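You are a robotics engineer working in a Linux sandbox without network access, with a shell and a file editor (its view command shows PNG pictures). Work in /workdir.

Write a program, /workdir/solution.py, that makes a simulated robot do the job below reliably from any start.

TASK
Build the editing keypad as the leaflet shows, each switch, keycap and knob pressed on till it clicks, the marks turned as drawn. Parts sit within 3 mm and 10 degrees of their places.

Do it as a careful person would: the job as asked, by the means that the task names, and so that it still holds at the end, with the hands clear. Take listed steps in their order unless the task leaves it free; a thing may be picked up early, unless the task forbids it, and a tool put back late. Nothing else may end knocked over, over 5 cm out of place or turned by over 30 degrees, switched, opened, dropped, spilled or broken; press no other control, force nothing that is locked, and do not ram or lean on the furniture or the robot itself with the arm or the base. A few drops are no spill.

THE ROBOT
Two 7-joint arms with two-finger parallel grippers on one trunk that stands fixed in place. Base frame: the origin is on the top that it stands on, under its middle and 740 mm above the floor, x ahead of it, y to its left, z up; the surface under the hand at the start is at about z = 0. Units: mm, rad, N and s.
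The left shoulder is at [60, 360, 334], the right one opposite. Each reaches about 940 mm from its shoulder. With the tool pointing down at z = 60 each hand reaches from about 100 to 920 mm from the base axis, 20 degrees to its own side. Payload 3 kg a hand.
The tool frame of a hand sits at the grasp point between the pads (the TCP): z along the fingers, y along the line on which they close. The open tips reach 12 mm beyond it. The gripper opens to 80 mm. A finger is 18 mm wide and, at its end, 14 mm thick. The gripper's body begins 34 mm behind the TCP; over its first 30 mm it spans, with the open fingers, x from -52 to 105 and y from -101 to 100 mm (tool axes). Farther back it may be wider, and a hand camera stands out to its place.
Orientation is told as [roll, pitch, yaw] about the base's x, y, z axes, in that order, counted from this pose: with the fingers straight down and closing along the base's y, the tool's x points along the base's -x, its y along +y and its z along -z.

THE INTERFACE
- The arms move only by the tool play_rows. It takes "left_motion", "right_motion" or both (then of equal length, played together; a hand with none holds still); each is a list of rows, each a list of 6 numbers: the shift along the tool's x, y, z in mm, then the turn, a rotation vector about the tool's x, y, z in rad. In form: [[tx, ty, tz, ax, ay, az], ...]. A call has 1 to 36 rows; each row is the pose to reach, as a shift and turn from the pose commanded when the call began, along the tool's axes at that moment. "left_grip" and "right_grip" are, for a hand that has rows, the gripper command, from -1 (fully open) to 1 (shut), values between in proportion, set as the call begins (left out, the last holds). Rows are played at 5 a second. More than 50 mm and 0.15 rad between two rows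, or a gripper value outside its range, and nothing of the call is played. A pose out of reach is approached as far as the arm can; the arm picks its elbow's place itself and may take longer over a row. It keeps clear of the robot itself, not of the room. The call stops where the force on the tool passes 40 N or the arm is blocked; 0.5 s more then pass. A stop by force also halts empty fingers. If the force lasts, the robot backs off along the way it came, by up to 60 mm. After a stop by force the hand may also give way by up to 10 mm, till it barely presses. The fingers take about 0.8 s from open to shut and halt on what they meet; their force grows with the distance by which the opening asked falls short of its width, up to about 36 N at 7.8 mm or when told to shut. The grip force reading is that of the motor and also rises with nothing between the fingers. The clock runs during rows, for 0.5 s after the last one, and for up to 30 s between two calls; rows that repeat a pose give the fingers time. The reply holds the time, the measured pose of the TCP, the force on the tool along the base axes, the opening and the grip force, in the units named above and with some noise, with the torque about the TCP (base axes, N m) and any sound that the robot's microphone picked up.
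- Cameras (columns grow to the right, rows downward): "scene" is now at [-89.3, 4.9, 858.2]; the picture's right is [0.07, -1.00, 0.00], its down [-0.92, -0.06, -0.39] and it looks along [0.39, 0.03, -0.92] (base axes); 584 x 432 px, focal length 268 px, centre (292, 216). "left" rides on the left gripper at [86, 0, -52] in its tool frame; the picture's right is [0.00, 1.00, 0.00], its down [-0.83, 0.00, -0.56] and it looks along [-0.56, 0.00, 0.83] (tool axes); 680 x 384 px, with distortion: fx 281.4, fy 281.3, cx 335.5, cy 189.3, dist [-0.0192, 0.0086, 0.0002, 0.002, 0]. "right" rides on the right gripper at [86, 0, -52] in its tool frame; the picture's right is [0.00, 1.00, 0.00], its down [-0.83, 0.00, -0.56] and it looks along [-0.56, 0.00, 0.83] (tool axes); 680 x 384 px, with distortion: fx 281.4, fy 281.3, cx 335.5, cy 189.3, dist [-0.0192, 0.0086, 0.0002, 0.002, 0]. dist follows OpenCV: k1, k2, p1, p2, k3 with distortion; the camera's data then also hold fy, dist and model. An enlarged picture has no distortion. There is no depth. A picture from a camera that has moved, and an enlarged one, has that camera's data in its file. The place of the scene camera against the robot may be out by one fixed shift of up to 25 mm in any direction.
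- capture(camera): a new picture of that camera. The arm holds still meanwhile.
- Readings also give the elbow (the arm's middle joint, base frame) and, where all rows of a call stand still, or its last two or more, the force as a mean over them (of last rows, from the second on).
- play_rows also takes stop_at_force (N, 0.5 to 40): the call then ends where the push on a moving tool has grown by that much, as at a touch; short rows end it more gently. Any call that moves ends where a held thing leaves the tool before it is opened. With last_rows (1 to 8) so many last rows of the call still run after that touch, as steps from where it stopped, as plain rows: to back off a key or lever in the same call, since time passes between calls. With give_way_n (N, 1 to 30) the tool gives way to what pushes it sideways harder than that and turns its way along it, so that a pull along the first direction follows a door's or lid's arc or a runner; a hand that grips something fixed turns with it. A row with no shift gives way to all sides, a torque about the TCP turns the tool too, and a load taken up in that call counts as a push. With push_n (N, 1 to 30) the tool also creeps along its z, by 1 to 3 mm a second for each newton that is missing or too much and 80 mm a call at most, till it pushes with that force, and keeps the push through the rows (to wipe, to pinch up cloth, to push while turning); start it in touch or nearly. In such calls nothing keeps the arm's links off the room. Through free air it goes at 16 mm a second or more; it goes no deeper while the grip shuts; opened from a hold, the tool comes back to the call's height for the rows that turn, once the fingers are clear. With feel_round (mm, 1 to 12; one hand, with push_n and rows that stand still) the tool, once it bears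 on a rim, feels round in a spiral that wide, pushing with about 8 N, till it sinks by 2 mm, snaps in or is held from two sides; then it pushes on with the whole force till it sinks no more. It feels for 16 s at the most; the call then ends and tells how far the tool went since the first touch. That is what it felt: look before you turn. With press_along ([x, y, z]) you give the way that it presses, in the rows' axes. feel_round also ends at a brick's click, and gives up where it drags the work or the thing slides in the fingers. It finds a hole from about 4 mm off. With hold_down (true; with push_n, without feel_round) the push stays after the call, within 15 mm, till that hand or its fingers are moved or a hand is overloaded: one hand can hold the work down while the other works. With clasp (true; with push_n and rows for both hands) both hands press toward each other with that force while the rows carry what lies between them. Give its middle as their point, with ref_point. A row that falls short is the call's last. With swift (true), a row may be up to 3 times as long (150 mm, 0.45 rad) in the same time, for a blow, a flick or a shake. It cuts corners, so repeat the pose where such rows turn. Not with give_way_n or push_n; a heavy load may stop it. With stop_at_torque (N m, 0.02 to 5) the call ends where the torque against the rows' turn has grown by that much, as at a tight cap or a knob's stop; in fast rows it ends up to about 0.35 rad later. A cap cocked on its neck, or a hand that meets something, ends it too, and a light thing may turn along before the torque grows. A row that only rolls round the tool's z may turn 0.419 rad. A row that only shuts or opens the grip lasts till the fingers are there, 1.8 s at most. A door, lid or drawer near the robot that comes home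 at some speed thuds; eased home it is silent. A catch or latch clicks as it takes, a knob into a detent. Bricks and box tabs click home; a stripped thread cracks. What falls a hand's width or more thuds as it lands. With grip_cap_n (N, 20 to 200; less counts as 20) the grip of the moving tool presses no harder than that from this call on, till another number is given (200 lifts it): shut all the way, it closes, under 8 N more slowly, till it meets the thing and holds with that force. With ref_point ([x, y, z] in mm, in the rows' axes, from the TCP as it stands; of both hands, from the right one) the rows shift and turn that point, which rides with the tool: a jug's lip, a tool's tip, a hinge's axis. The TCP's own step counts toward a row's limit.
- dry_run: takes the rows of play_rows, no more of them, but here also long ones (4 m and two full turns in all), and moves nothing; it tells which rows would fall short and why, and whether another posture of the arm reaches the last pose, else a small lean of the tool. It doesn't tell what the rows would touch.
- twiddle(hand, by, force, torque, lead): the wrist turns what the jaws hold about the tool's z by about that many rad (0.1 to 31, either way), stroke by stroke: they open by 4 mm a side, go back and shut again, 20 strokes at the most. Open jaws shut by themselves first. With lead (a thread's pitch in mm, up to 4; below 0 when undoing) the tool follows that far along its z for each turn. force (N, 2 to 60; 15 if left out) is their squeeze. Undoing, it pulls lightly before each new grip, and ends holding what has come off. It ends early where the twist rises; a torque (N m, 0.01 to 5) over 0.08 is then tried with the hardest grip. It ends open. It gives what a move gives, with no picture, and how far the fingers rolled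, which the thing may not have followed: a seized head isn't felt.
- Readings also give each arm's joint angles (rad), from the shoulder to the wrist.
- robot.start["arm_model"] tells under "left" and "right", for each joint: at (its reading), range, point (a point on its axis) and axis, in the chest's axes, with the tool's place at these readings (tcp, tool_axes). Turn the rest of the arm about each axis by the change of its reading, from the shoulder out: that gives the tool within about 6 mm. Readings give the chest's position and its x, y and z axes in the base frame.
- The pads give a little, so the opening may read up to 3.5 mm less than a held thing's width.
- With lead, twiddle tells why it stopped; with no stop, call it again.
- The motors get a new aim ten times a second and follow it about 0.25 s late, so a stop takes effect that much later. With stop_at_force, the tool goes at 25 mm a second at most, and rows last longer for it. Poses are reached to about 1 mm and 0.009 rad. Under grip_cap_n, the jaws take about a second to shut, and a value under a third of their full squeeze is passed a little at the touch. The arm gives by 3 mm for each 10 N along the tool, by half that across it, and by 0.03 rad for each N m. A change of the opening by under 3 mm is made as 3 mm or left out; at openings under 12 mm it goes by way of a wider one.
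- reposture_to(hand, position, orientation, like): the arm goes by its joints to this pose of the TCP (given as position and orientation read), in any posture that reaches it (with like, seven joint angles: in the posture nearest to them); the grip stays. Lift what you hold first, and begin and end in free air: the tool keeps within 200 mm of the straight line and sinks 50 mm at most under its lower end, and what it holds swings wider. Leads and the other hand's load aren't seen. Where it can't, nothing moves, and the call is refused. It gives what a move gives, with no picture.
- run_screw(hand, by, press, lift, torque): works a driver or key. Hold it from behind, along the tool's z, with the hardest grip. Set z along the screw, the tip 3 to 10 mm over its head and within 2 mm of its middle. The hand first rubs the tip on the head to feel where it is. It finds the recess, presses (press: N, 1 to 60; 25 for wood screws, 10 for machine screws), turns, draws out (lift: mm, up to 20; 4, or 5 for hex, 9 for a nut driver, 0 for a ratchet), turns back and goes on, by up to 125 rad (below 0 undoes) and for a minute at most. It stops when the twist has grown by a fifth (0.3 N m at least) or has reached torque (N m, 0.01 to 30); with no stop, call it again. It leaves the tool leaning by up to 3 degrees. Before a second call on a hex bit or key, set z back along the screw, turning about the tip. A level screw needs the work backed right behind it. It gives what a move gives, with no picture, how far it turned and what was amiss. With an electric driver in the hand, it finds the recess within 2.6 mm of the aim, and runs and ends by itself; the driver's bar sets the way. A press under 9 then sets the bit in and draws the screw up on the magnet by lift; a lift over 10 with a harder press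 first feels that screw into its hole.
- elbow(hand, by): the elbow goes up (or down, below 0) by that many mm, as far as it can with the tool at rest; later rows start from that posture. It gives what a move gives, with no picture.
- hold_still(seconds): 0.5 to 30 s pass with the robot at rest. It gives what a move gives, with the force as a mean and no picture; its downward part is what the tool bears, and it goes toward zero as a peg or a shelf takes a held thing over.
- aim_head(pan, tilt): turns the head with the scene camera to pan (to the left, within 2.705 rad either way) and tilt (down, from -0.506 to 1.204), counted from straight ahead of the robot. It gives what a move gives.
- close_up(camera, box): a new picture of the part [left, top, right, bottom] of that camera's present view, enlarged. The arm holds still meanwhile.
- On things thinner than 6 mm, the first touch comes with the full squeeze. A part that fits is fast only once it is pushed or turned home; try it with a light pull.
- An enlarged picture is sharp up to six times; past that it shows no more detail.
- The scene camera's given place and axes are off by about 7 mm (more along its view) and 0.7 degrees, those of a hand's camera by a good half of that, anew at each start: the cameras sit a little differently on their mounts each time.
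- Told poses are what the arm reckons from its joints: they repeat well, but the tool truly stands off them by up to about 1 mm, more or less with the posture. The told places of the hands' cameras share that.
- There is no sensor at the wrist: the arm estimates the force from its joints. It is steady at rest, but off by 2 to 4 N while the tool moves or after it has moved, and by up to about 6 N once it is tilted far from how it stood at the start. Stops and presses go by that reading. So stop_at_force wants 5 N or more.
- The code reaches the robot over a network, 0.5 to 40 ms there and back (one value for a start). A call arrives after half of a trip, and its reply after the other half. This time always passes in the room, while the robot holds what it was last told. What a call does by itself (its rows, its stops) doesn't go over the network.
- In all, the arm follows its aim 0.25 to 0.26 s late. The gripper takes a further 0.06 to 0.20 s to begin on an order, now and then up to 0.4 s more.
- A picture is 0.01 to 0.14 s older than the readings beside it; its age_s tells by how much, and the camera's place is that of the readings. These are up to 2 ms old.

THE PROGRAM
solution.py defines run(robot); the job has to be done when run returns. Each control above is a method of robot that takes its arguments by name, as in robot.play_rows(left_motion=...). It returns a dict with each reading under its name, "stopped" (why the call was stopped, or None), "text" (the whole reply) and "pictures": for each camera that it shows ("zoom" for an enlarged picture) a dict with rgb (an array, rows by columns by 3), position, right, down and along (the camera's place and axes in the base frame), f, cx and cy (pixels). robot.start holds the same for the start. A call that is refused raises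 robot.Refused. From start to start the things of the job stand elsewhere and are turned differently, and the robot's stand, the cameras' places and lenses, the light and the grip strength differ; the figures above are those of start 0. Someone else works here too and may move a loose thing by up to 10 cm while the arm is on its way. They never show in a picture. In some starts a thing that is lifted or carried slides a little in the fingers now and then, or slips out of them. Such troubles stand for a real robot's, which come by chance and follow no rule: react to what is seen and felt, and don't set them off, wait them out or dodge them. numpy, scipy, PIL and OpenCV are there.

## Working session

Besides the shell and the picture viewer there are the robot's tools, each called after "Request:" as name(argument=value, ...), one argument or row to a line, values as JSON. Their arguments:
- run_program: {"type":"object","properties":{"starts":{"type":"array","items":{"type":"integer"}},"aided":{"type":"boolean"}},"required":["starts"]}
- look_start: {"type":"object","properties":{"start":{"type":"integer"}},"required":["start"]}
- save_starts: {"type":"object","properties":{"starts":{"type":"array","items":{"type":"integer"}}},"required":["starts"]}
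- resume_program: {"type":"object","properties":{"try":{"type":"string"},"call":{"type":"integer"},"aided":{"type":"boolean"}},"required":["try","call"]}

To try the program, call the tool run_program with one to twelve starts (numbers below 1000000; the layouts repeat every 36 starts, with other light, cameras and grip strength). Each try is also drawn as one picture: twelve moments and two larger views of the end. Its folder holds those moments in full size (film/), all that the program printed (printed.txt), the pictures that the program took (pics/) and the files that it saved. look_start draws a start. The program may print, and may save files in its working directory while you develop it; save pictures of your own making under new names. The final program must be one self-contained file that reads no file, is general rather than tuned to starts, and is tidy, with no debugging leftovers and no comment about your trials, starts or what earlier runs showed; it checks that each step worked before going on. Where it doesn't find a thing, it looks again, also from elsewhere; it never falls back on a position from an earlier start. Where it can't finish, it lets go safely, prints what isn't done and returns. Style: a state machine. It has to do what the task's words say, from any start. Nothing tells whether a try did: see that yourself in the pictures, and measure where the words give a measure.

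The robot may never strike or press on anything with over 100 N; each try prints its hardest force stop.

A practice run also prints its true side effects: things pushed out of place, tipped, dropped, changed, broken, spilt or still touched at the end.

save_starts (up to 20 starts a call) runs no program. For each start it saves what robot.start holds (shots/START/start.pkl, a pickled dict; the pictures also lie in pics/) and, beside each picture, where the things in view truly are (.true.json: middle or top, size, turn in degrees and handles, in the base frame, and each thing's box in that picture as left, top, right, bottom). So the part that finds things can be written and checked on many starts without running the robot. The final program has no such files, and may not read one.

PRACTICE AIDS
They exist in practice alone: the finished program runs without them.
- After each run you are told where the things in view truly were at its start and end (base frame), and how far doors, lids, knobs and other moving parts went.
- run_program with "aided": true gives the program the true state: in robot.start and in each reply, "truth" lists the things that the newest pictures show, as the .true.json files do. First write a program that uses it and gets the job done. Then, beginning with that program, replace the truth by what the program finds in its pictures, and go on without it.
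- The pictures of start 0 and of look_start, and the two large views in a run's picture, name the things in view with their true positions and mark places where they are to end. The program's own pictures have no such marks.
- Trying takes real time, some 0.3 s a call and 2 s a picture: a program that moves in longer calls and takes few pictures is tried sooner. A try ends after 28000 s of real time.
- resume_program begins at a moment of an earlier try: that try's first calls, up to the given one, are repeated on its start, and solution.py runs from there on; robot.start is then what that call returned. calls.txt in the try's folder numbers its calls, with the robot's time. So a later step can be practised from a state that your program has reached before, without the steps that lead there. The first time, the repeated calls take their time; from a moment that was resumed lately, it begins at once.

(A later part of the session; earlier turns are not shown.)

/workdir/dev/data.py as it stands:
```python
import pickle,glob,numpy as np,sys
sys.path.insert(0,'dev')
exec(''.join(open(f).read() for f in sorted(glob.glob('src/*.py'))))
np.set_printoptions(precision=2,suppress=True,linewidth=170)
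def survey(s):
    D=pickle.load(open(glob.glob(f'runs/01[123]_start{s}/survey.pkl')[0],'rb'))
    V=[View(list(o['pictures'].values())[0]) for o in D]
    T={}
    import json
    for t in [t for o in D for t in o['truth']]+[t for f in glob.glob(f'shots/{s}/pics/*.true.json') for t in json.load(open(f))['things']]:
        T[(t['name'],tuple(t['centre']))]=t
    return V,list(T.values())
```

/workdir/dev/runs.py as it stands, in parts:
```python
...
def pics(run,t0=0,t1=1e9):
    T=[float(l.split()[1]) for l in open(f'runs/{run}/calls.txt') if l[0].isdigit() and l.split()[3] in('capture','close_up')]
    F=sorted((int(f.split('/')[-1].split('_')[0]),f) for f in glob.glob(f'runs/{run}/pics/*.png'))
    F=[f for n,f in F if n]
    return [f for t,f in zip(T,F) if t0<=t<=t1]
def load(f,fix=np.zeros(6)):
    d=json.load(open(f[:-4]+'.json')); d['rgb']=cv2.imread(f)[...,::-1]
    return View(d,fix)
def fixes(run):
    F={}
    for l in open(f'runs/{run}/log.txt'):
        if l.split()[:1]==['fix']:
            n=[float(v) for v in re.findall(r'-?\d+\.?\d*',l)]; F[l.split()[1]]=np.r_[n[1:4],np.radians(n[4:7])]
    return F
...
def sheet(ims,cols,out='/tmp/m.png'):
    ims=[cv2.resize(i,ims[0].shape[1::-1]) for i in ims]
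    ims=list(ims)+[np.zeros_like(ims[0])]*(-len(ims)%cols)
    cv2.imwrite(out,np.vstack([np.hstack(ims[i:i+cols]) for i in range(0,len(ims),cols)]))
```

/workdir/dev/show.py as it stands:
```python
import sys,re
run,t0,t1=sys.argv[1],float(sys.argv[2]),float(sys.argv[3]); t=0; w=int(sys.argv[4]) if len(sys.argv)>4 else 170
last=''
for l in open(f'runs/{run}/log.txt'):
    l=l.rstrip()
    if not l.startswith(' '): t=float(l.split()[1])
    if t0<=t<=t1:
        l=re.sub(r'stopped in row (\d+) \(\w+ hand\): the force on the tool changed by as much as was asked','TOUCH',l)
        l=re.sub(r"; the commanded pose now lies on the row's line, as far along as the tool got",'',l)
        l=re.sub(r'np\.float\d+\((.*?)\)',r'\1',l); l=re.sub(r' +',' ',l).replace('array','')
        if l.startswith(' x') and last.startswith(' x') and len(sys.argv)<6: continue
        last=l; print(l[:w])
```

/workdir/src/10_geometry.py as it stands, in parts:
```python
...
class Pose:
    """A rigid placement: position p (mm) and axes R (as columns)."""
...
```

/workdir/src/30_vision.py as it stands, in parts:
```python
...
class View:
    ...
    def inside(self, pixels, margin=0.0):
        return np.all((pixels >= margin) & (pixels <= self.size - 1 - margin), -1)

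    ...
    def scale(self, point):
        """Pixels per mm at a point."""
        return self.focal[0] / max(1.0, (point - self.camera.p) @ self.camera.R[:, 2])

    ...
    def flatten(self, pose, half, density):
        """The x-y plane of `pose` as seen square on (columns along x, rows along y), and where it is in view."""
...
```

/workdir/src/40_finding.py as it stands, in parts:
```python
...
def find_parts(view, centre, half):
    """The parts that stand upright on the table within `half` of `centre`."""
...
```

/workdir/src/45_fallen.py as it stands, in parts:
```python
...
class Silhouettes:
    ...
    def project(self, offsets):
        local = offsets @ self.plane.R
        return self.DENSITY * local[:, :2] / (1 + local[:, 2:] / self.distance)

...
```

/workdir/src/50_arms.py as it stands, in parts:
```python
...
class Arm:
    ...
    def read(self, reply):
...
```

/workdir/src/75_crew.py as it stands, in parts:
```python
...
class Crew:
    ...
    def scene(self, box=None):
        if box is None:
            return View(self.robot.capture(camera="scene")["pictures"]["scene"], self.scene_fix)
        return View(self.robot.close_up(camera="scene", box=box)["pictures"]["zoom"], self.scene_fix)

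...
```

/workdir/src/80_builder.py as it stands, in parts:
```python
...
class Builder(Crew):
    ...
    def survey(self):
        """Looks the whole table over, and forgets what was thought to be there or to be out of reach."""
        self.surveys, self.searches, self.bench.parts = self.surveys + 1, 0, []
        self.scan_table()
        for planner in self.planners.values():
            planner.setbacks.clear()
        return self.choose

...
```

```bash
cd /workdir; python dev/brief.py 'runs/028_start*' odd | grep -v "<FORCED> <DROP> <search> S$" | grep "<\|==" | cut -c1-250
```

```text
== runs/028_start12
 <find_case> <ASTRAY> <survey> <search> S
171 x2 l case(136,125)>Non <slide> z-0.1 w5.8
245 x10 l case(144,94,-0.3)>Non <slide>
283 l case(149,117)>Non <slide> z0.3 w0.0
307 l case(144,92)>Non <slide>
331 l case(149,117)>Non <slide> z0.3 w0.0
360 l case(143,92)>Non <slide>
384 l case(170,112)>Non <slide>
396 l case(144,93)>Non <slide>
408 l case(170,113)>Non <slide>
420 l case(144,93)>Non <slide> z0.1 w49.6 <ASTRAY> <ASTRAY>
509 x6 r swit(273,369)>s1 z0.3 w14.6 <DROP> <search> S S E[sw z-0.3 t138 0.97]
587 x12 r swit(297,298,-0.3)>Non z-0.4 w15.3 <search> S E[sw z-0.1 t101 0.89]
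689 r swit(323,-161)>s2 z-0.1 w14.6 <DROP> <search> S S E[sw z-0.2 t100 0.85]
948 r swit(280,-10)>s6 z-0.5 w14.6 h0.6,0.2/1.0 T0.6 C0.8 <!!> C3.0 H-0.2* a0.2/0.9
1050 l swit(83,492,0.8)>Non z0.2 w0.0 <lose> <search> S <ASTRAY>
1355 x3 r gree(273,-65)>gre z1.3 w17.3 <FORCED> <DROP> <search> S S E[gr z-0.3 t106 0.89]
1642 r knob(420,-221)>k1 z0.2 w21.1 <FORCED> <DROP> <search> S S
1687 r knob(223,23)>k2 z0.2 w21.4 h-0.2,0.6/0.9 T5.2 P16.5* a0.7/0.8 <finish> end 1711.80
== runs/028_start40
 <find_case> <survey> <search> S <search> S S
95 x1 l swit(373,320)>s3 z1.1 w14.5 <FORCED> <DROP> <search> S S E[sw z24.9 t1 0.91]
244 r swit(314,350)>s1 z0.2 w0.0 <lose> <search> S E[sw z-2.0 t143 0.21]
645 r swit(309,-9)>s8 z-0.1 w14.5 <FORCED> <DROP> <search> S S E[sw z23.6 t1 0.91]
734 r swit(159,268,0.8)>Non z0.1 w0.0 <lose> <search> S
777 l swit(133,244,0.8)>Non z-0.0 w0.0 <lose> <search> S E[sw z8.3 t4 0.77]
846 r swit(260,-17)>s9 z-0.3 w14.5 h1.2,0.1/1.0 T-0.1 C-0.1 C0.1 C3.1 <!!> H-0.3* a1.5/1.0
893 r whit(156,-19)>whi z-0.3 w17.0 <FORCED> <DROP> <search> S S E[wh z22.8 t177 0.94]
940 x3 r whit(301,202,-0.5)>Non z-0.2 w17.5 <search> S E[wh z-0.4 t106 0.9]
1083 r purp(267,43)>pur z0.3 w17.2 <FORCED> <DROP> <search> S S E[pu z23.8 t1 1.0]
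1306 r knob(419,25)>k1 z-0.2 w21.2 <FORCED> <DROP> <search> S S E[kn z29.8 t147 0.54] E[kn z23.4 t176 0.83]
1354 r knob(337,107,-0.5)>Non z-0.2 w21.2 <search> S E[kn z-0.6 t89 0.88]
1408 r knob(390,-22)>k1 z0.1 w21.4 h-0.7,0.3/1.0 T1.3 P16.0* a2.6/1.0 <survey> <search> S E[kn z17.0 t130 0.05] S S E[kn z14.5 t84 0.23] S E[kn z-7.9 t115 0.16] S <ASTRAY> <survey> <search> S S S E[kn z16.2 t60 0.29] E[kn z9.6 t75 0.28] S E[kn z-10.4
== runs/028_start43
 <find_case> <find_case> <survey> <search> S <search> S S
134 x14 l case(158,137)>Non <slide> z-0.5 w49.8
173 l case(230,111)>Non <slide>
225 l case(227,136)>Non <slide> z0.1 w0.0 <ASTRAY>
245 l case(230,111)>Non <slide>
270 l case(227,136)>Non <slide>
282 l case(225,161)>Non <slide> z0.3 w0.0
312 l case(230,111)>Non <slide> z-0.3 w49.8
771 r swit(391,241)>s6 z0.2 w14.7 h-0.1,-0.3/1.0 T0.8 C1.1 <!!> C3.5 H-0.6* a0.7/0.8
1095 r blue(379,70)>blu z2.3 w17.2 <FORCED> <DROP> <search> S S E[bl z24.1 t1 1.0]
1427 r knob(308,26)>k2 z0.4 w21.2 h-0.4,0.2/1.0 T1.3 P6.7 C7.8 P16.9* a2.2/0.8 <finish> end 1454.00
== runs/028_start51
 <find_case> <survey>
152 x3 r swit(259,238)>s3 z-0.3 w14.5 h-0.3,0.2/1.0 T3.6 <!!> H-0.4* a0.4/1.0
270 r swit(188,316,-0.5)>Non <!!>
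291 x30 l swit(189,315,0.8)>Non <!!>
311 x86 r swit(82,220,-0.5)>Non z-0.4 w14.5 <ASTRAY> <search> S
391 x2 r swit(185,322,-0.6)>Non <!!> z0.1 w0.0 <lose> <search> S E[sw z18.1 t54 0.21] S E[sw z-7.0 t108 0.25] S S <!!> <!!> E[sw z12.6 t65 0.39] S S S S S S S S S S S S S S S E[sw z-7.2 t111 0.18] S S S S S S S S S S S S S S <search> S S E[sw z-6.8 t
2180 x159 r swit(193,378,-0.5)>Non z0.6 w14.5 <ASTRAY> end 2213.50
== runs/028_start53
 <find_case> <survey>
184 r swit(233,-46)>s5 z-0.2 w14.6 h0.2,-0.3/1.0 T0.7 C1.0 C3.1 <!!> H-0.3* a0.4/0.8
213 r swit(437,131)>s6 z0.1 w14.6 <FORCED> <DROP> <search> S S <ASTRAY> E[sw z13.7 t20 0.19] <ASTRAY> E[sw z14.9 t14 0.17] S
292 x10 r swit(397,129)>s6 z-0.1 w14.6 <FORCED> <DROP> <search> S S E[sw z23.3 t2 0.88]
559 l swit(399,370)>s9 z-0.2 w14.6 <DROP> <search> S S E[sw z0.9 t101 0.92]
595 x3 l swit(306,38)>Non z-0.1 w16.5 <search> S E[sw z0.6 t101 0.87]
960 r knob(189,326,-0.5)>Non z-0.6 w21.3 <search> S
982 r knob(381,210)>k2 z-0.2 w21.3 h-0.6,0.6/1.0 T0.7 C4.2 P16.2* a1.4/1.0 <finish> end 1008.70
== runs/028_start54
 <find_case> <survey> <search> S <search> S
148 l case(218,174)>Non <slide> z0.1 w49.8
230 x3 r swit(330,169)>s1 z1.0 w14.6 <FORCED> <DROP> <search> S S E[sw z23.7 t1 0.87]
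293 r swit(241,300)>s1 z2.4 w13.4 h-1.0,0.3/1.0 T0.7 C0.9 C3.5 H-0.2* a0.3/1.0 <ASTRAY>
389 r swit(330,37)>s4 z-0.3 w14.6 h0.2,0.1/1.0 T1.0 C1.0 C3.4 <!!> H-0.4* a0.4/1.0
421 r swit(199,366,-0.5)>Non z0.5 w13.3 <search> S
455 r swit(371,176)>s5 z-0.2 w14.6 h0.1,0.2/1.0 T1.2 C3.2 H-0.3* a0.3/1.0 <ASTRAY>
576 r swit(365,393,-0.6)>Non z-0.1 w13.1 <search> S
636 r swit(428,363,-0.5)>Non z-0.6 w14.6 <DROP> <search> S S E[sw z0.3 t77 0.91]
1042 r oran(293,-82)>ora z-0.2 w17.3 <FORCED> <DROP> <search> S S E[or z-0.4 t106 0.86]
1103 r oran(258,15)>ora z0.1 w17.3 h-0.2,-0.1/1.0 T2.5 P5.1* a0.9/1.0 <survey> <search> S E[kn z15.4 t96 0.23] S S E[kn z16.4 t105 0.43] E[kn z12.1 t150 0.3] E[kn z1.3 t112 0.29] E[kn z35.1 t70 0.44] E[kn z-14.0 t69 0.29] S E[kn z-12.5 t67 0.16] E[kn
== runs/028_start55
 <find_case> <survey> <search> S
91 l swit(429,208)>s4 z-0.1 w14.5 h0.6,-0.6/1.0 T0.6 <!!> C3.1 H-0.2* a0.9/0.8
123 l swit(396,274)>s5 z-0.3 w14.5 <FORCED> <DROP> <search> S S E[sw z-3.1 t151 0.55] S E[sw z15.5 t15 0.34] E[sw z-2.8 t72 0.21] E[sw z-0.3 t139 0.92]
215 x6 l swit(373,245,-0.3)>Non z-0.4 w15.0 <search> S E[sw z0.0 t100 0.9]
277 l swit(341,-54)>s5 z0.3 w14.5 h0.1,-0.5/1.0 T3.3 <!!> H-0.2* a0.2/0.8
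350 x2 r swit(177,292,-0.6)>Non <ASTRAY> <lose> <search> S
601 r swit(369,391,-0.6)>Non z0.3 w0.0 <lose> <search> S
619 r swit(356,397,-0.5)>Non z-0.5 w14.5 <search> S
1225 r knob(391,269)>k2 z0.8 w21.2 h0.2,-0.1/1.0 T0.5 C3.9 P17.0* a0.9/0.9 <finish> end 1252.70
```

```bash
cd /workdir && grep -h "passed its\|blocked" runs/028_start51/log.txt | sed 's/ (the readings.*measured one//; s/; the commanded.*measured one//' | cut -c1-170; python dev/show.py 028_start51 265 420 200 all | grep "JOB\|seen\|creep\|gripped\|ASTRAY" | cut -c1-210; grep "^    case\|JOB\|gripped" runs/028_start12/log.txt | sed -n '26,62p' | cut -c1-110
```

```text
   . right 178.10 stopped in row 1 (right hand): the force on the tool passed its limit at 40 N None [328.8  79.8  36.6] [-0.9 -5.2  9.3] 20.30
   . right 279.90 stopped in row 18 (right hand): the arm was blocked (arm near the robot's body) None [196.5 296.2  75.8] [ 2.2  1.8 -0.1] 80.00
   . left 311.00 stopped in row 12 (left hand): the arm was blocked (arm near the robot's body) None [203.  285.   80.6] [-1.8  1.7 -0.5] 80.00
   . right 400.20 stopped in row 1 (right hand): the force on the tool passed its limit at 40 N None [185.2 322.5  18.8] [ 2.9  2.5 -0.1] 0.00
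   . left 515.70 stopped in row 16 (left hand): the force on the tool passed its limit at 40 N None [376.5 644.7  92.5] [-0.2 -2.2  1. ] 79.80
   . left 542.00 stopped in row 16 (left hand): the force on the tool passed its limit at 40 N None [377.2 642.   95. ] [-0.7 -1.5  0.4] 74.80
   . left 849.30 stopped in row 16 (left hand): the force on the tool passed its limit at 40 N None [375.1 645.2  93.9] [-1.9 -2.4  2. ] 79.80
   . left 866.90 stopped in row 18 (left hand): the force on the tool passed its limit at 40 N None [372.4 651.6  94.4] [-0.1 -3.2  1.8] 79.50
   . left 876.30 stopped in row 16 (left hand): the force on the tool passed its limit at 40 N None [374.4 640.2  93.6] [-1.1  0.2 -1. ] 77.10
   . left 1061.00 stopped in row 28 (left hand): the force on the tool passed its limit at 40 N None [ 19.1 647.2  94.4] [ 0.4 -0.3  0. ] 80.00
   . left 1074.00 stopped in row 26 (left hand): the force on the tool passed its limit at 78 N None [ 16.7 699.8 122. ] [0.3 3.8 2.4] 76.60
   . left 1088.80 stopped in row 28 (left hand): the force on the tool passed its limit at 59 N None [ 21.5 648.8  92.7] [-0.9  0.5  2.8] 80.00
   . left 1103.80 stopped in row 26 (left hand): the force on the tool passed its limit at 40 N None [ 14.1 695.9 123.3] [-1.1  0.8  0. ] 80.00
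   . left 1438.70 stopped in row 16 (left hand): the force on the tool passed its limit at 40 N None [376.  645.7  94. ] [ 0.4 -4.5  2.1] 79.50
   . left 1465.90 stopped in row 16 (left hand): the force on the tool passed its limit at 40 N None [373.2 641.7  96.7] [-0.6 -1.4  0.4] 77.10
 JOB right switch [188.39 316.27 18.58 2.19 -0.5 ] -> None [ 308.22 -116.77 18.58 1.31 -0.5 ] 1
 JOB right switch [177.03 310.34 18.7 2.39 -0.6 ] -> None [ 308.25 -116.65 20.09 1.31 -0.5 ] 1
 seen [-1.21 2.07 0. ] 0.94
 JOB left switch [189.34 314.61 18.31 -1.14 0.85] -> None [ 308.47 -115.8 18.31 -1.83 0.85] 1
 JOB right switch [ 81.57 219.54 18.58 1.76 -0.5 ] -> None [ 308.98 -113.87 18.58 1.31 -0.5 ] 1
 seen [-0.5 1.15 -0. ] 0.99
 creep [-0.27 -0.99 -0.38] [ 0.04 0.17 -0.45]
 gripped -0.38 14.50
 creep [ 1.82 -0.23 18.32] [-0.42 0.34 -0.03]
 ASTRAY [-25.28 -4.86 -45.44 -0.02 0.01 -0.01] [-0.29 0.14 0.6 2.95 -1.11 -0.39 0.1 ] {'stopped': None, "right joints allow a turn about the tool's z of": [0.349, -3.84], 'stops so far': '3, the harde
 JOB right switch [ 313.43 -109.26 15.8 1.3 0. ] -> switch 7 [292.81 114.43 39.98 1.31 0. ] 1
 seen [0.19 0.32 0. ] 1.00
 creep [-0.02 -0.46 0. ] [-0.23 0.29 0.07]
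 gripped -0.10 14.50
 creep [0.36 0.29 0.65] [-0.12 0.4 0.14]
 JOB right switch [184.65 322.2 18.7 2.4 -0.6 ] -> None [ 308.25 -116.65 20.09 1.31 -0.5 ] 1
 seen [-0.09 -0.14 -0. ] 0.98
 creep [0.54 0.24 0.1 ] [ 0.24 -0.11 0.02]
 gripped 0.10 0.00
  JOB left yellow keycap [258.62 160.53  15.4    3.82  -0.3 ] -> None [268.12  50.7   15.4   -0.36  -0.3 ] 1
    gripped 0.30 17.30
  JOB left switch [258.91 237.68  18.13   0.16   0.35] -> None [249.3  -11.88  18.13  -1.93   0.35] 1
    gripped 0.17 14.60
  JOB left case [135.75 124.64  41.5    0.     0.  ] -> None [165.52  88.25  41.5   -0.45   0.  ] 1
    case [138.88 194.67   1.46] -110.42 [-0.57 -0.32  0.91]
    gripped -0.10 5.80
    case [158.71 157.66   1.1 ] -102.67 [-40.57   8.33   0.55]
    case [158.64 157.66   0.96] -102.53 [-0.07  0.   -0.14]
    case [158.61 157.43   1.32] -102.45 [-0.03 -0.24  0.36]
    case [158.83 157.55   0.99] -102.55 [ 0.23  0.12 -0.33]
    case [158.69 158.65   1.38] -102.71 [-0.14  1.1   0.39]
    case [159.41 157.92   1.65] -102.46 [ 0.72 -0.73  0.27]
    case [159.54 157.52   1.77] -102.48 [ 0.13 -0.4   0.13]
    case [158.71 157.53   0.11] -102.38 [-0.01 -0.23 -0.18]
    case [158.61 157.64   0.47] -102.29 [-0.1   0.12  0.36]
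    case [158.9  157.82  -0.06] -102.47 [ 0.29  0.18 -0.53]
    case [158.76 157.88   0.63] -102.52 [-0.15  0.06  0.69]
    case [159.03 157.62   0.55] -102.31 [ 0.27 -0.26 -0.08]
    case [159.01 157.73   0.61] -102.32 [-0.01  0.11  0.06]
  JOB left blue keycap [268.35 113.96  13.3    4.31   0.  ] -> None [ 370.   -190.     13.3    -1.79    0.  ] 
    gripped -0.20 17.30
  JOB left case [143.79  94.22  43.6   -1.79  -0.3 ] -> None [170.68  71.47  43.6   -2.09  -0.3 ] 1
    case [164.08 182.78  -0.11] -102.47 [ 5.37 25.03 -0.4 ]
  JOB left knob [297.74 236.98  18.6    3.67  -0.3 ] -> None [ 420.43 -218.05   18.6    -1.79   -0.3 ] 1
    gripped -0.00 21.10
  JOB left case [148.58 117.34  41.5   -1.79   0.  ] -> None [166.65 100.59  41.5   -2.24   0.  ] 1
    case [164.41 182.32  -0.22] -102.35 [ 0.33 -0.47 -0.1 ]
    gripped 0.30 0.00
    case [158.91 157.73  -0.38] -102.41 [ -5.51 -24.59  -0.17]
    case [158.62 157.54   0.4 ] -102.40 [-0.28 -0.18  0.79]
    case [158.74 157.8    0.57] -102.30 [0.12 0.26 0.16]
    case [159.32 157.78  -0.2 ] -102.47 [ 0.58 -0.02 -0.76]
    case [159.04 157.76   0.71] -102.50 [-0.28 -0.02  0.91]
    case [158.99 157.69   0.37] -102.27 [-0.05 -0.07 -0.35]
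    case [158.96 157.65   0.23] -102.33 [-0.03 -0.04 -0.14]
    case [158.77 157.46   0.18] -102.53 [-0.23 -0.33 -0.04]
```

```bash
cd /workdir && ls shots | tr '\n' ' '; cat > /tmp/r.py <<'E'
import glob,json,pickle,re,numpy as np
out={}
for s in range(20):
    T={}
    for f in glob.glob(f'shots/{s}/pics/*.true.json'):
        for t in json.load(open(f))['things']: T[(t['name'],tuple(np.round(t['centre'][:2])))]=t
    for f in glob.glob(f'runs/01[123]_start{s}/survey.pkl'):
        for o in pickle.load(open(f,'rb')):
            for t in o['truth']: T[(t['name'],tuple(np.round(t['centre'][:2])))]=t
    P=[(n,np.array(c)) for n,c in T if any(k in n for k in('switch','keycap','knob'))]
    near=sorted((round(np.linalg.norm(c-(60,360))),n.split()[-1][:3],tuple(map(int,c-(60,360)))) for n,c in P)[:2]
    nm=sorted((round(np.linalg.norm(c)),tuple(map(int,c))) for n,c in P)[:1]
    nr=sorted((round(np.linalg.norm(c-(60,-360)))) for n,c in P)[:1]
    print(s,len(P),near,'mast',nm,'right',nr)
E
python /tmp/r.py
```

```text
0 1 10 11 12 13 14 15 16 17 18 19 2 3 4 5 6 7 8 9 0 20 [(191, 'swi', (170, -87)), (237, 'swi', (45, -233))] mast [(118, (111, 41))] right [149]
1 20 [(146, 'swi', (79, -123)), (251, 'swi', (187, -167))] mast [(172, (147, 90))] right [149]
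2 20 [(118, 'key', (87, -80)), (164, 'swi', (160, -34))] mast [(141, (135, 41))] right [241]
3 20 [(202, 'key', (103, -174)), (217, 'swi', (201, -83))] mast [(137, (136, -15))] right [255]
4 18 [(118, 'swi', (100, -63)), (203, 'swi', (129, -157))] mast [(157, (156, -20))] right [353]
5 20 [(143, 'swi', (71, -124)), (151, 'kno', (150, -20))] mast [(259, (130, -224))] right [153]
6 17 [(129, 'swi', (80, -101)), (218, 'key', (70, -206))] mast [(169, (167, -24))] right [346]
7 15 [(235, 'key', (2, -235)), (333, 'key', (329, -53))] mast [(140, (62, 125))] right [236]
8 20 [(130, 'swi', (48, -121)), (157, 'swi', (156, 20))] mast [(168, (125, 112))] right [141]
9 20 [(119, 'swi', (100, -64)), (183, 'kno', (182, -19))] mast [(138, (106, 89))] right [244]
10 20 [(115, 'swi', (115, -1)), (229, 'swi', (182, -139))] mast [(202, (162, 121))] right [315]
11 20 [(130, 'swi', (90, -94)), (155, 'swi', (50, -147))] mast [(197, (73, -183))] right [177]
12 17 [(148, 'swi', (144, -32)), (213, 'swi', (213, 8))] mast [(90, (5, 90))] right [235]
13 20 [(127, 'swi', (119, -44)), (157, 'swi', (155, -22))] mast [(108, (106, -18))] right [178]
14 20 [(127, 'swi', (28, -124)), (217, 'swi', (216, -15))] mast [(163, (138, 87))] right [236]
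15 19 [(115, 'swi', (102, -53)), (137, 'swi', (20, -136))] mast [(120, (109, -50))] right [144]
16 19 [(113, 'swi', (17, -112)), (196, 'swi', (20, -195))] mast [(183, (80, 165))] right [220]
17 20 [(129, 'kno', (125, -30)), (196, 'swi', (8, -196))] mast [(178, (68, 164))] right [199]
18 18 [(136, 'swi', (136, 7)), (191, 'swi', (181, -61))] mast [(186, (148, -113))] right [262]
19 19 [(122, 'swi', (108, -57)), (168, 'kno', (165, -30))] mast [(205, (189, 80))] right [407]
```

```bash
cd /workdir && cat > /tmp/v.py <<'E'
exec(open('/workdir/dev/runs.py').read())
ims=[cv2.resize(cv2.imread(sorted(glob.glob('runs/028_start51/pics/*scene.png'))[1]),(680,384))]
ims+=[cv2.imread(f) for f in pics('028_start51',391,425)[:3]]
P=pics('028_start40',1440,1500); ims+=[cv2.imread(f) for f in P if load(f).camera.p[2]<500][:2]
sheet(ims,2)
E
python /tmp/v.py; python dev/show.py 028_start40 1435 1560 200 all | grep -v "^ *x \|odd" | cut -c1-180 | head -24;  python dev/show.py 028_start54 40 150 200 all | grep -v "^ *x \|odd\|case" | cut -c1-400 | head -24
```

```text
check 1436.80
 after [ 1.13 -2.3 0.01] -0.00 0.99
choose 1436.80
survey 1436.80
 case [302.14 190.73 2.08] -94.84 [-1.89 -1.23 2.37]
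 parts [] ['knob']
choose 1444.80
search 1444.80
 case [302.87 191.33 1. ] -94.74 [ 0.74 0.6 -1.09]
 suspects [(1.0, 390, -19, 11)]
 examined [390.25 -19.89 11.81] [384.25 -40.89 29.81] [('knob', ([393.23, -47.87, 30.53]), 17.0, 130, 0.05)]
 suspects [(0.05, 502, 20, 8)]
 suspects [(0.17, 298, 251, 34), (0.14, 350, 239, 34), (0.13, 338, 131, 34), (0.11, 342, 199, 34), (0.1, 366, 147, 8), (0.09, 354, 99, 8)]
 examined [298.87 251.33 34. ] [295.87 251.33 25. ] [('knob', ([303.08, 259.33, 26.35]), 14.5, 84, 0.23)]
 case [302.16 190.76 2.06] -94.83 [-0.71 -0.56 1.07]
 parts [] ['knob']
 suspects [(0.22, 312, 453, 8), (0.22, 313, 453, 8), (0.17, 7, -452, 8), (0.16, -16, -444, 8), (0.16, 151, -396, 8), (0.15, 318, 336, 8)]
 examined [312.97 453.6 8. ] [321.97 453.6 2. ] [('knob', ([317.63, 447.48, 5.13]), -7.9, 115, 0.16)]
 suspects [(0.39, 108, 460, 8), (0.19, 320, 448, 8), (0.15, 316, 340, 8), (0.07, 328, 388, 8), (0.05, 116, 436, 8), (0.04, 128, 476, 8)]
 ASTRAY [-3.64 -0.01 2.22 0. -0.01 0. ] [-1.99 -1.1 1.68 3.04 1.3 1.07 -1.59] {'stopped': None, "left joints allow a turn about the tool's z of": [1.92, -3.665], 'stops so far': '1
survey 54.10
 parts [('orang', 149, -112), ('switc', 195, 368), ('red k', 323, -12), ('purpl', 319, 111), ('yello', 221, 31), ('pink ', 260, 21), ('knob', 250, -63), ('switc', 329, 36), ('switc', 359, 113), ('swit
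choose 54.10
search 54.10
 suspects []
 agreed [0.89, 1.0, 0.65, 1.0, 0.99, 1.0]
 fix left 6 [ 1.63 0.57 -3.19] [-0.13 -0.2 0.46] [151.56 163.48 0.22] 9.12 0.02 True
 agreed [0.89, 1.0, 0.65, 1.0, 0.99, 1.0]
 fix left 6 [ 1.63 0.57 -3.19] [-0.13 -0.2 0.46] [151.56 163.48 0.21] 9.12 0.02 True
choose 110.50
search 110.50
 suspects []
choose 123.90
 JOB left switch [282.38 85.57 15.8 -0.17 0. ] -> None [360. 170. 15.8 4.87 0. ] 1
approach 129.20
 seen [-0.75 -0.61 -0. ] 0.94
take 131.10
 creep [-0.02 0.34 0.2 ] [0.17 0.4 0.02]
 gripped 0.20 14.60
carry 136.80
set_down 140.90
 creep [-1.1 0.3 -0.1] [ 0.11 -0. -0.28]
 . left 145.60 TOUCH None [359. 170.3 16.3] [0.4 1. 0.6] 14.60
 set down [358.98 170.17 8.15] [('switch', ([359.34, 170.14, -0. ]))]
```

View /tmp/m.png

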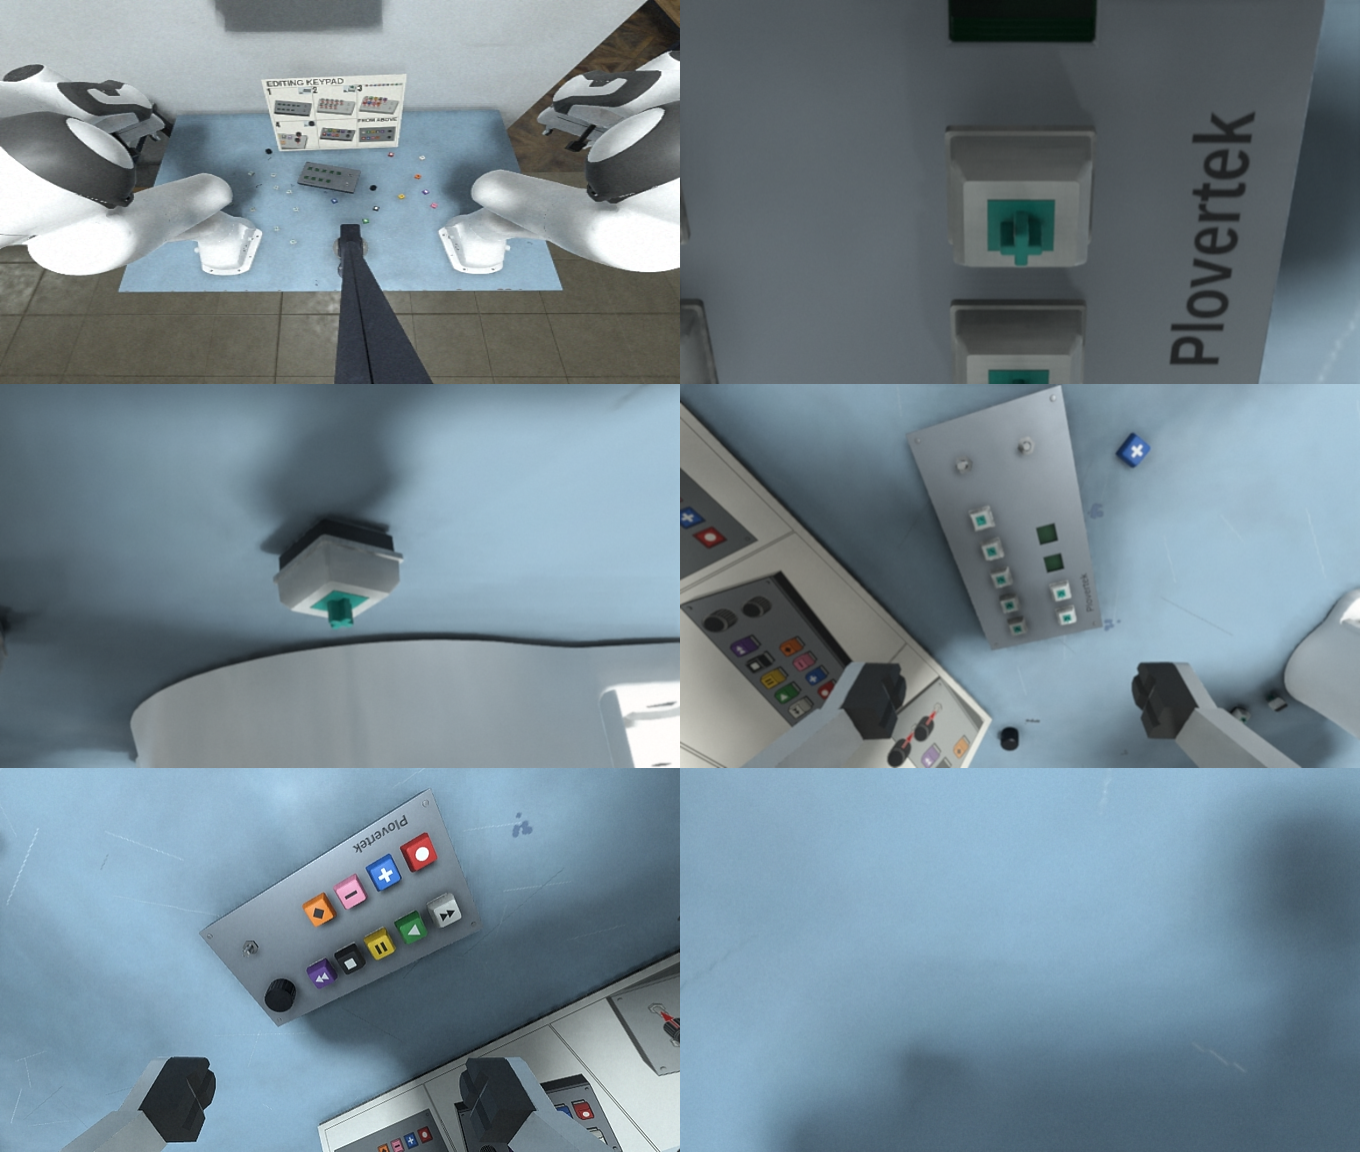

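```bash
cd /workdir && grep "parts\|suspects" runs/028_start51/log.txt | sed 's/np.float[0-9]*//g' | sed -n '1p;4,9p' | cut -c1-420; cat > /tmp/v.py <<'E'
exec(open('/workdir/dev/runs.py').read())
run='028_start51';F=fixes(run)
ims=[]
for f in pics(run,402,1100):
    v=load(f,F['right'])
    if v.camera.p[2]>500: continue
    p=np.array([170,350,8.])
    if v.inside(v.project(p),30) and (p-v.camera.p)@v.camera.R[:,2]>0:
        im,ok=v.flatten(Pose((160,350,8)),(70,70),2.4)
        ims.append((im[::-1,:,::-1]*ok[::-1,:,None]).astype(np.uint8)); print(f[-12:],round(v.scale(p),1),[(q.kind.name,q.pose.p[:2].round(),round(q.score,2)) for q in find_parts(v,p,(60,60))])
    if len(ims)==8: break
sheet(ims,4)
E
python /tmp/v.py
```

```text
    parts [('yello', 213, -170), ('pink ', 172, -270), ('green', 109, -50), ('black', 162, -85), ('blue ', 196, 47), ('switc', 162, 306), ('switc', 160, 167), ('switc', 238, 193), ('switc', 80, 223), ('switc', 27, 170), ('switc', 187, 379), ('purpl', 233, -250), ('orang', 306, -233), ('white', 398, -257), ('knob', 252, -80), ('switc', 259, 238), ('switc', 319, 252), ('switc', 327, 328), ('red k', 418, -151), ('knob',
    suspects [((0.18), 268, 300, 8), ((0.1), 268, 192, 8), ((0.07), 292, 236, 8), ((0.05), 180, 368, 8), ((0.04), 296, 184, 8), ((0.03), 300, 324, 8)]
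    suspects [((0.12), 271, 179, 8), ((0.12), 371, 139, 34), ((0.12), 283, 163, 34), ((0.11), 283, 163, 34), ((0.1), 275, 171, 8), ((0.09), 383, 143, 8)]
    parts [('yello', 213, -170), ('pink ', 172, -270), ('green', 109, -50), ('black', 162, -85), ('blue ', 196, 47), ('switc', 187, 379), ('purpl', 234, -250), ('orang', 306, -233), ('white', 398, -257), ('knob', 252, -80), ('red k', 418, -151), ('knob', 439, 278)] ['switch']
    suspects [((0.28), 148, 377, 8), ((0.27), 377, 652, 8), ((0.27), 148, 375, 8), ((0.26), 150, 372, 8), ((0.24), 151, 374, 8), ((0.22), 378, 656, 8)]
    suspects [((0.3), 152, 380, 8), ((0.18), 272, 304, 8), ((0.06), 196, 380, 8), ((0.06), 148, 340, 8), ((0.06), 328, 392, 8), ((0.03), 308, 480, 8)]
    suspects [((0.18), 270, 302, 8), ((0.07), 194, 378, 8)]
550_zoom.png 0.9 []
626_zoom.png 4.9 [('switch', array([188., 383.]), 0.93)]
661_zoom.png 1.7 [('switch', array([188., 384.]), 0.81)]
800_zoom.png 0.9 []
911_zoom.png 4.9 [('switch', array([188., 383.]), 0.93)]
945_zoom.png 1.7 [('switch', array([187., 384.]), 0.84)]
```

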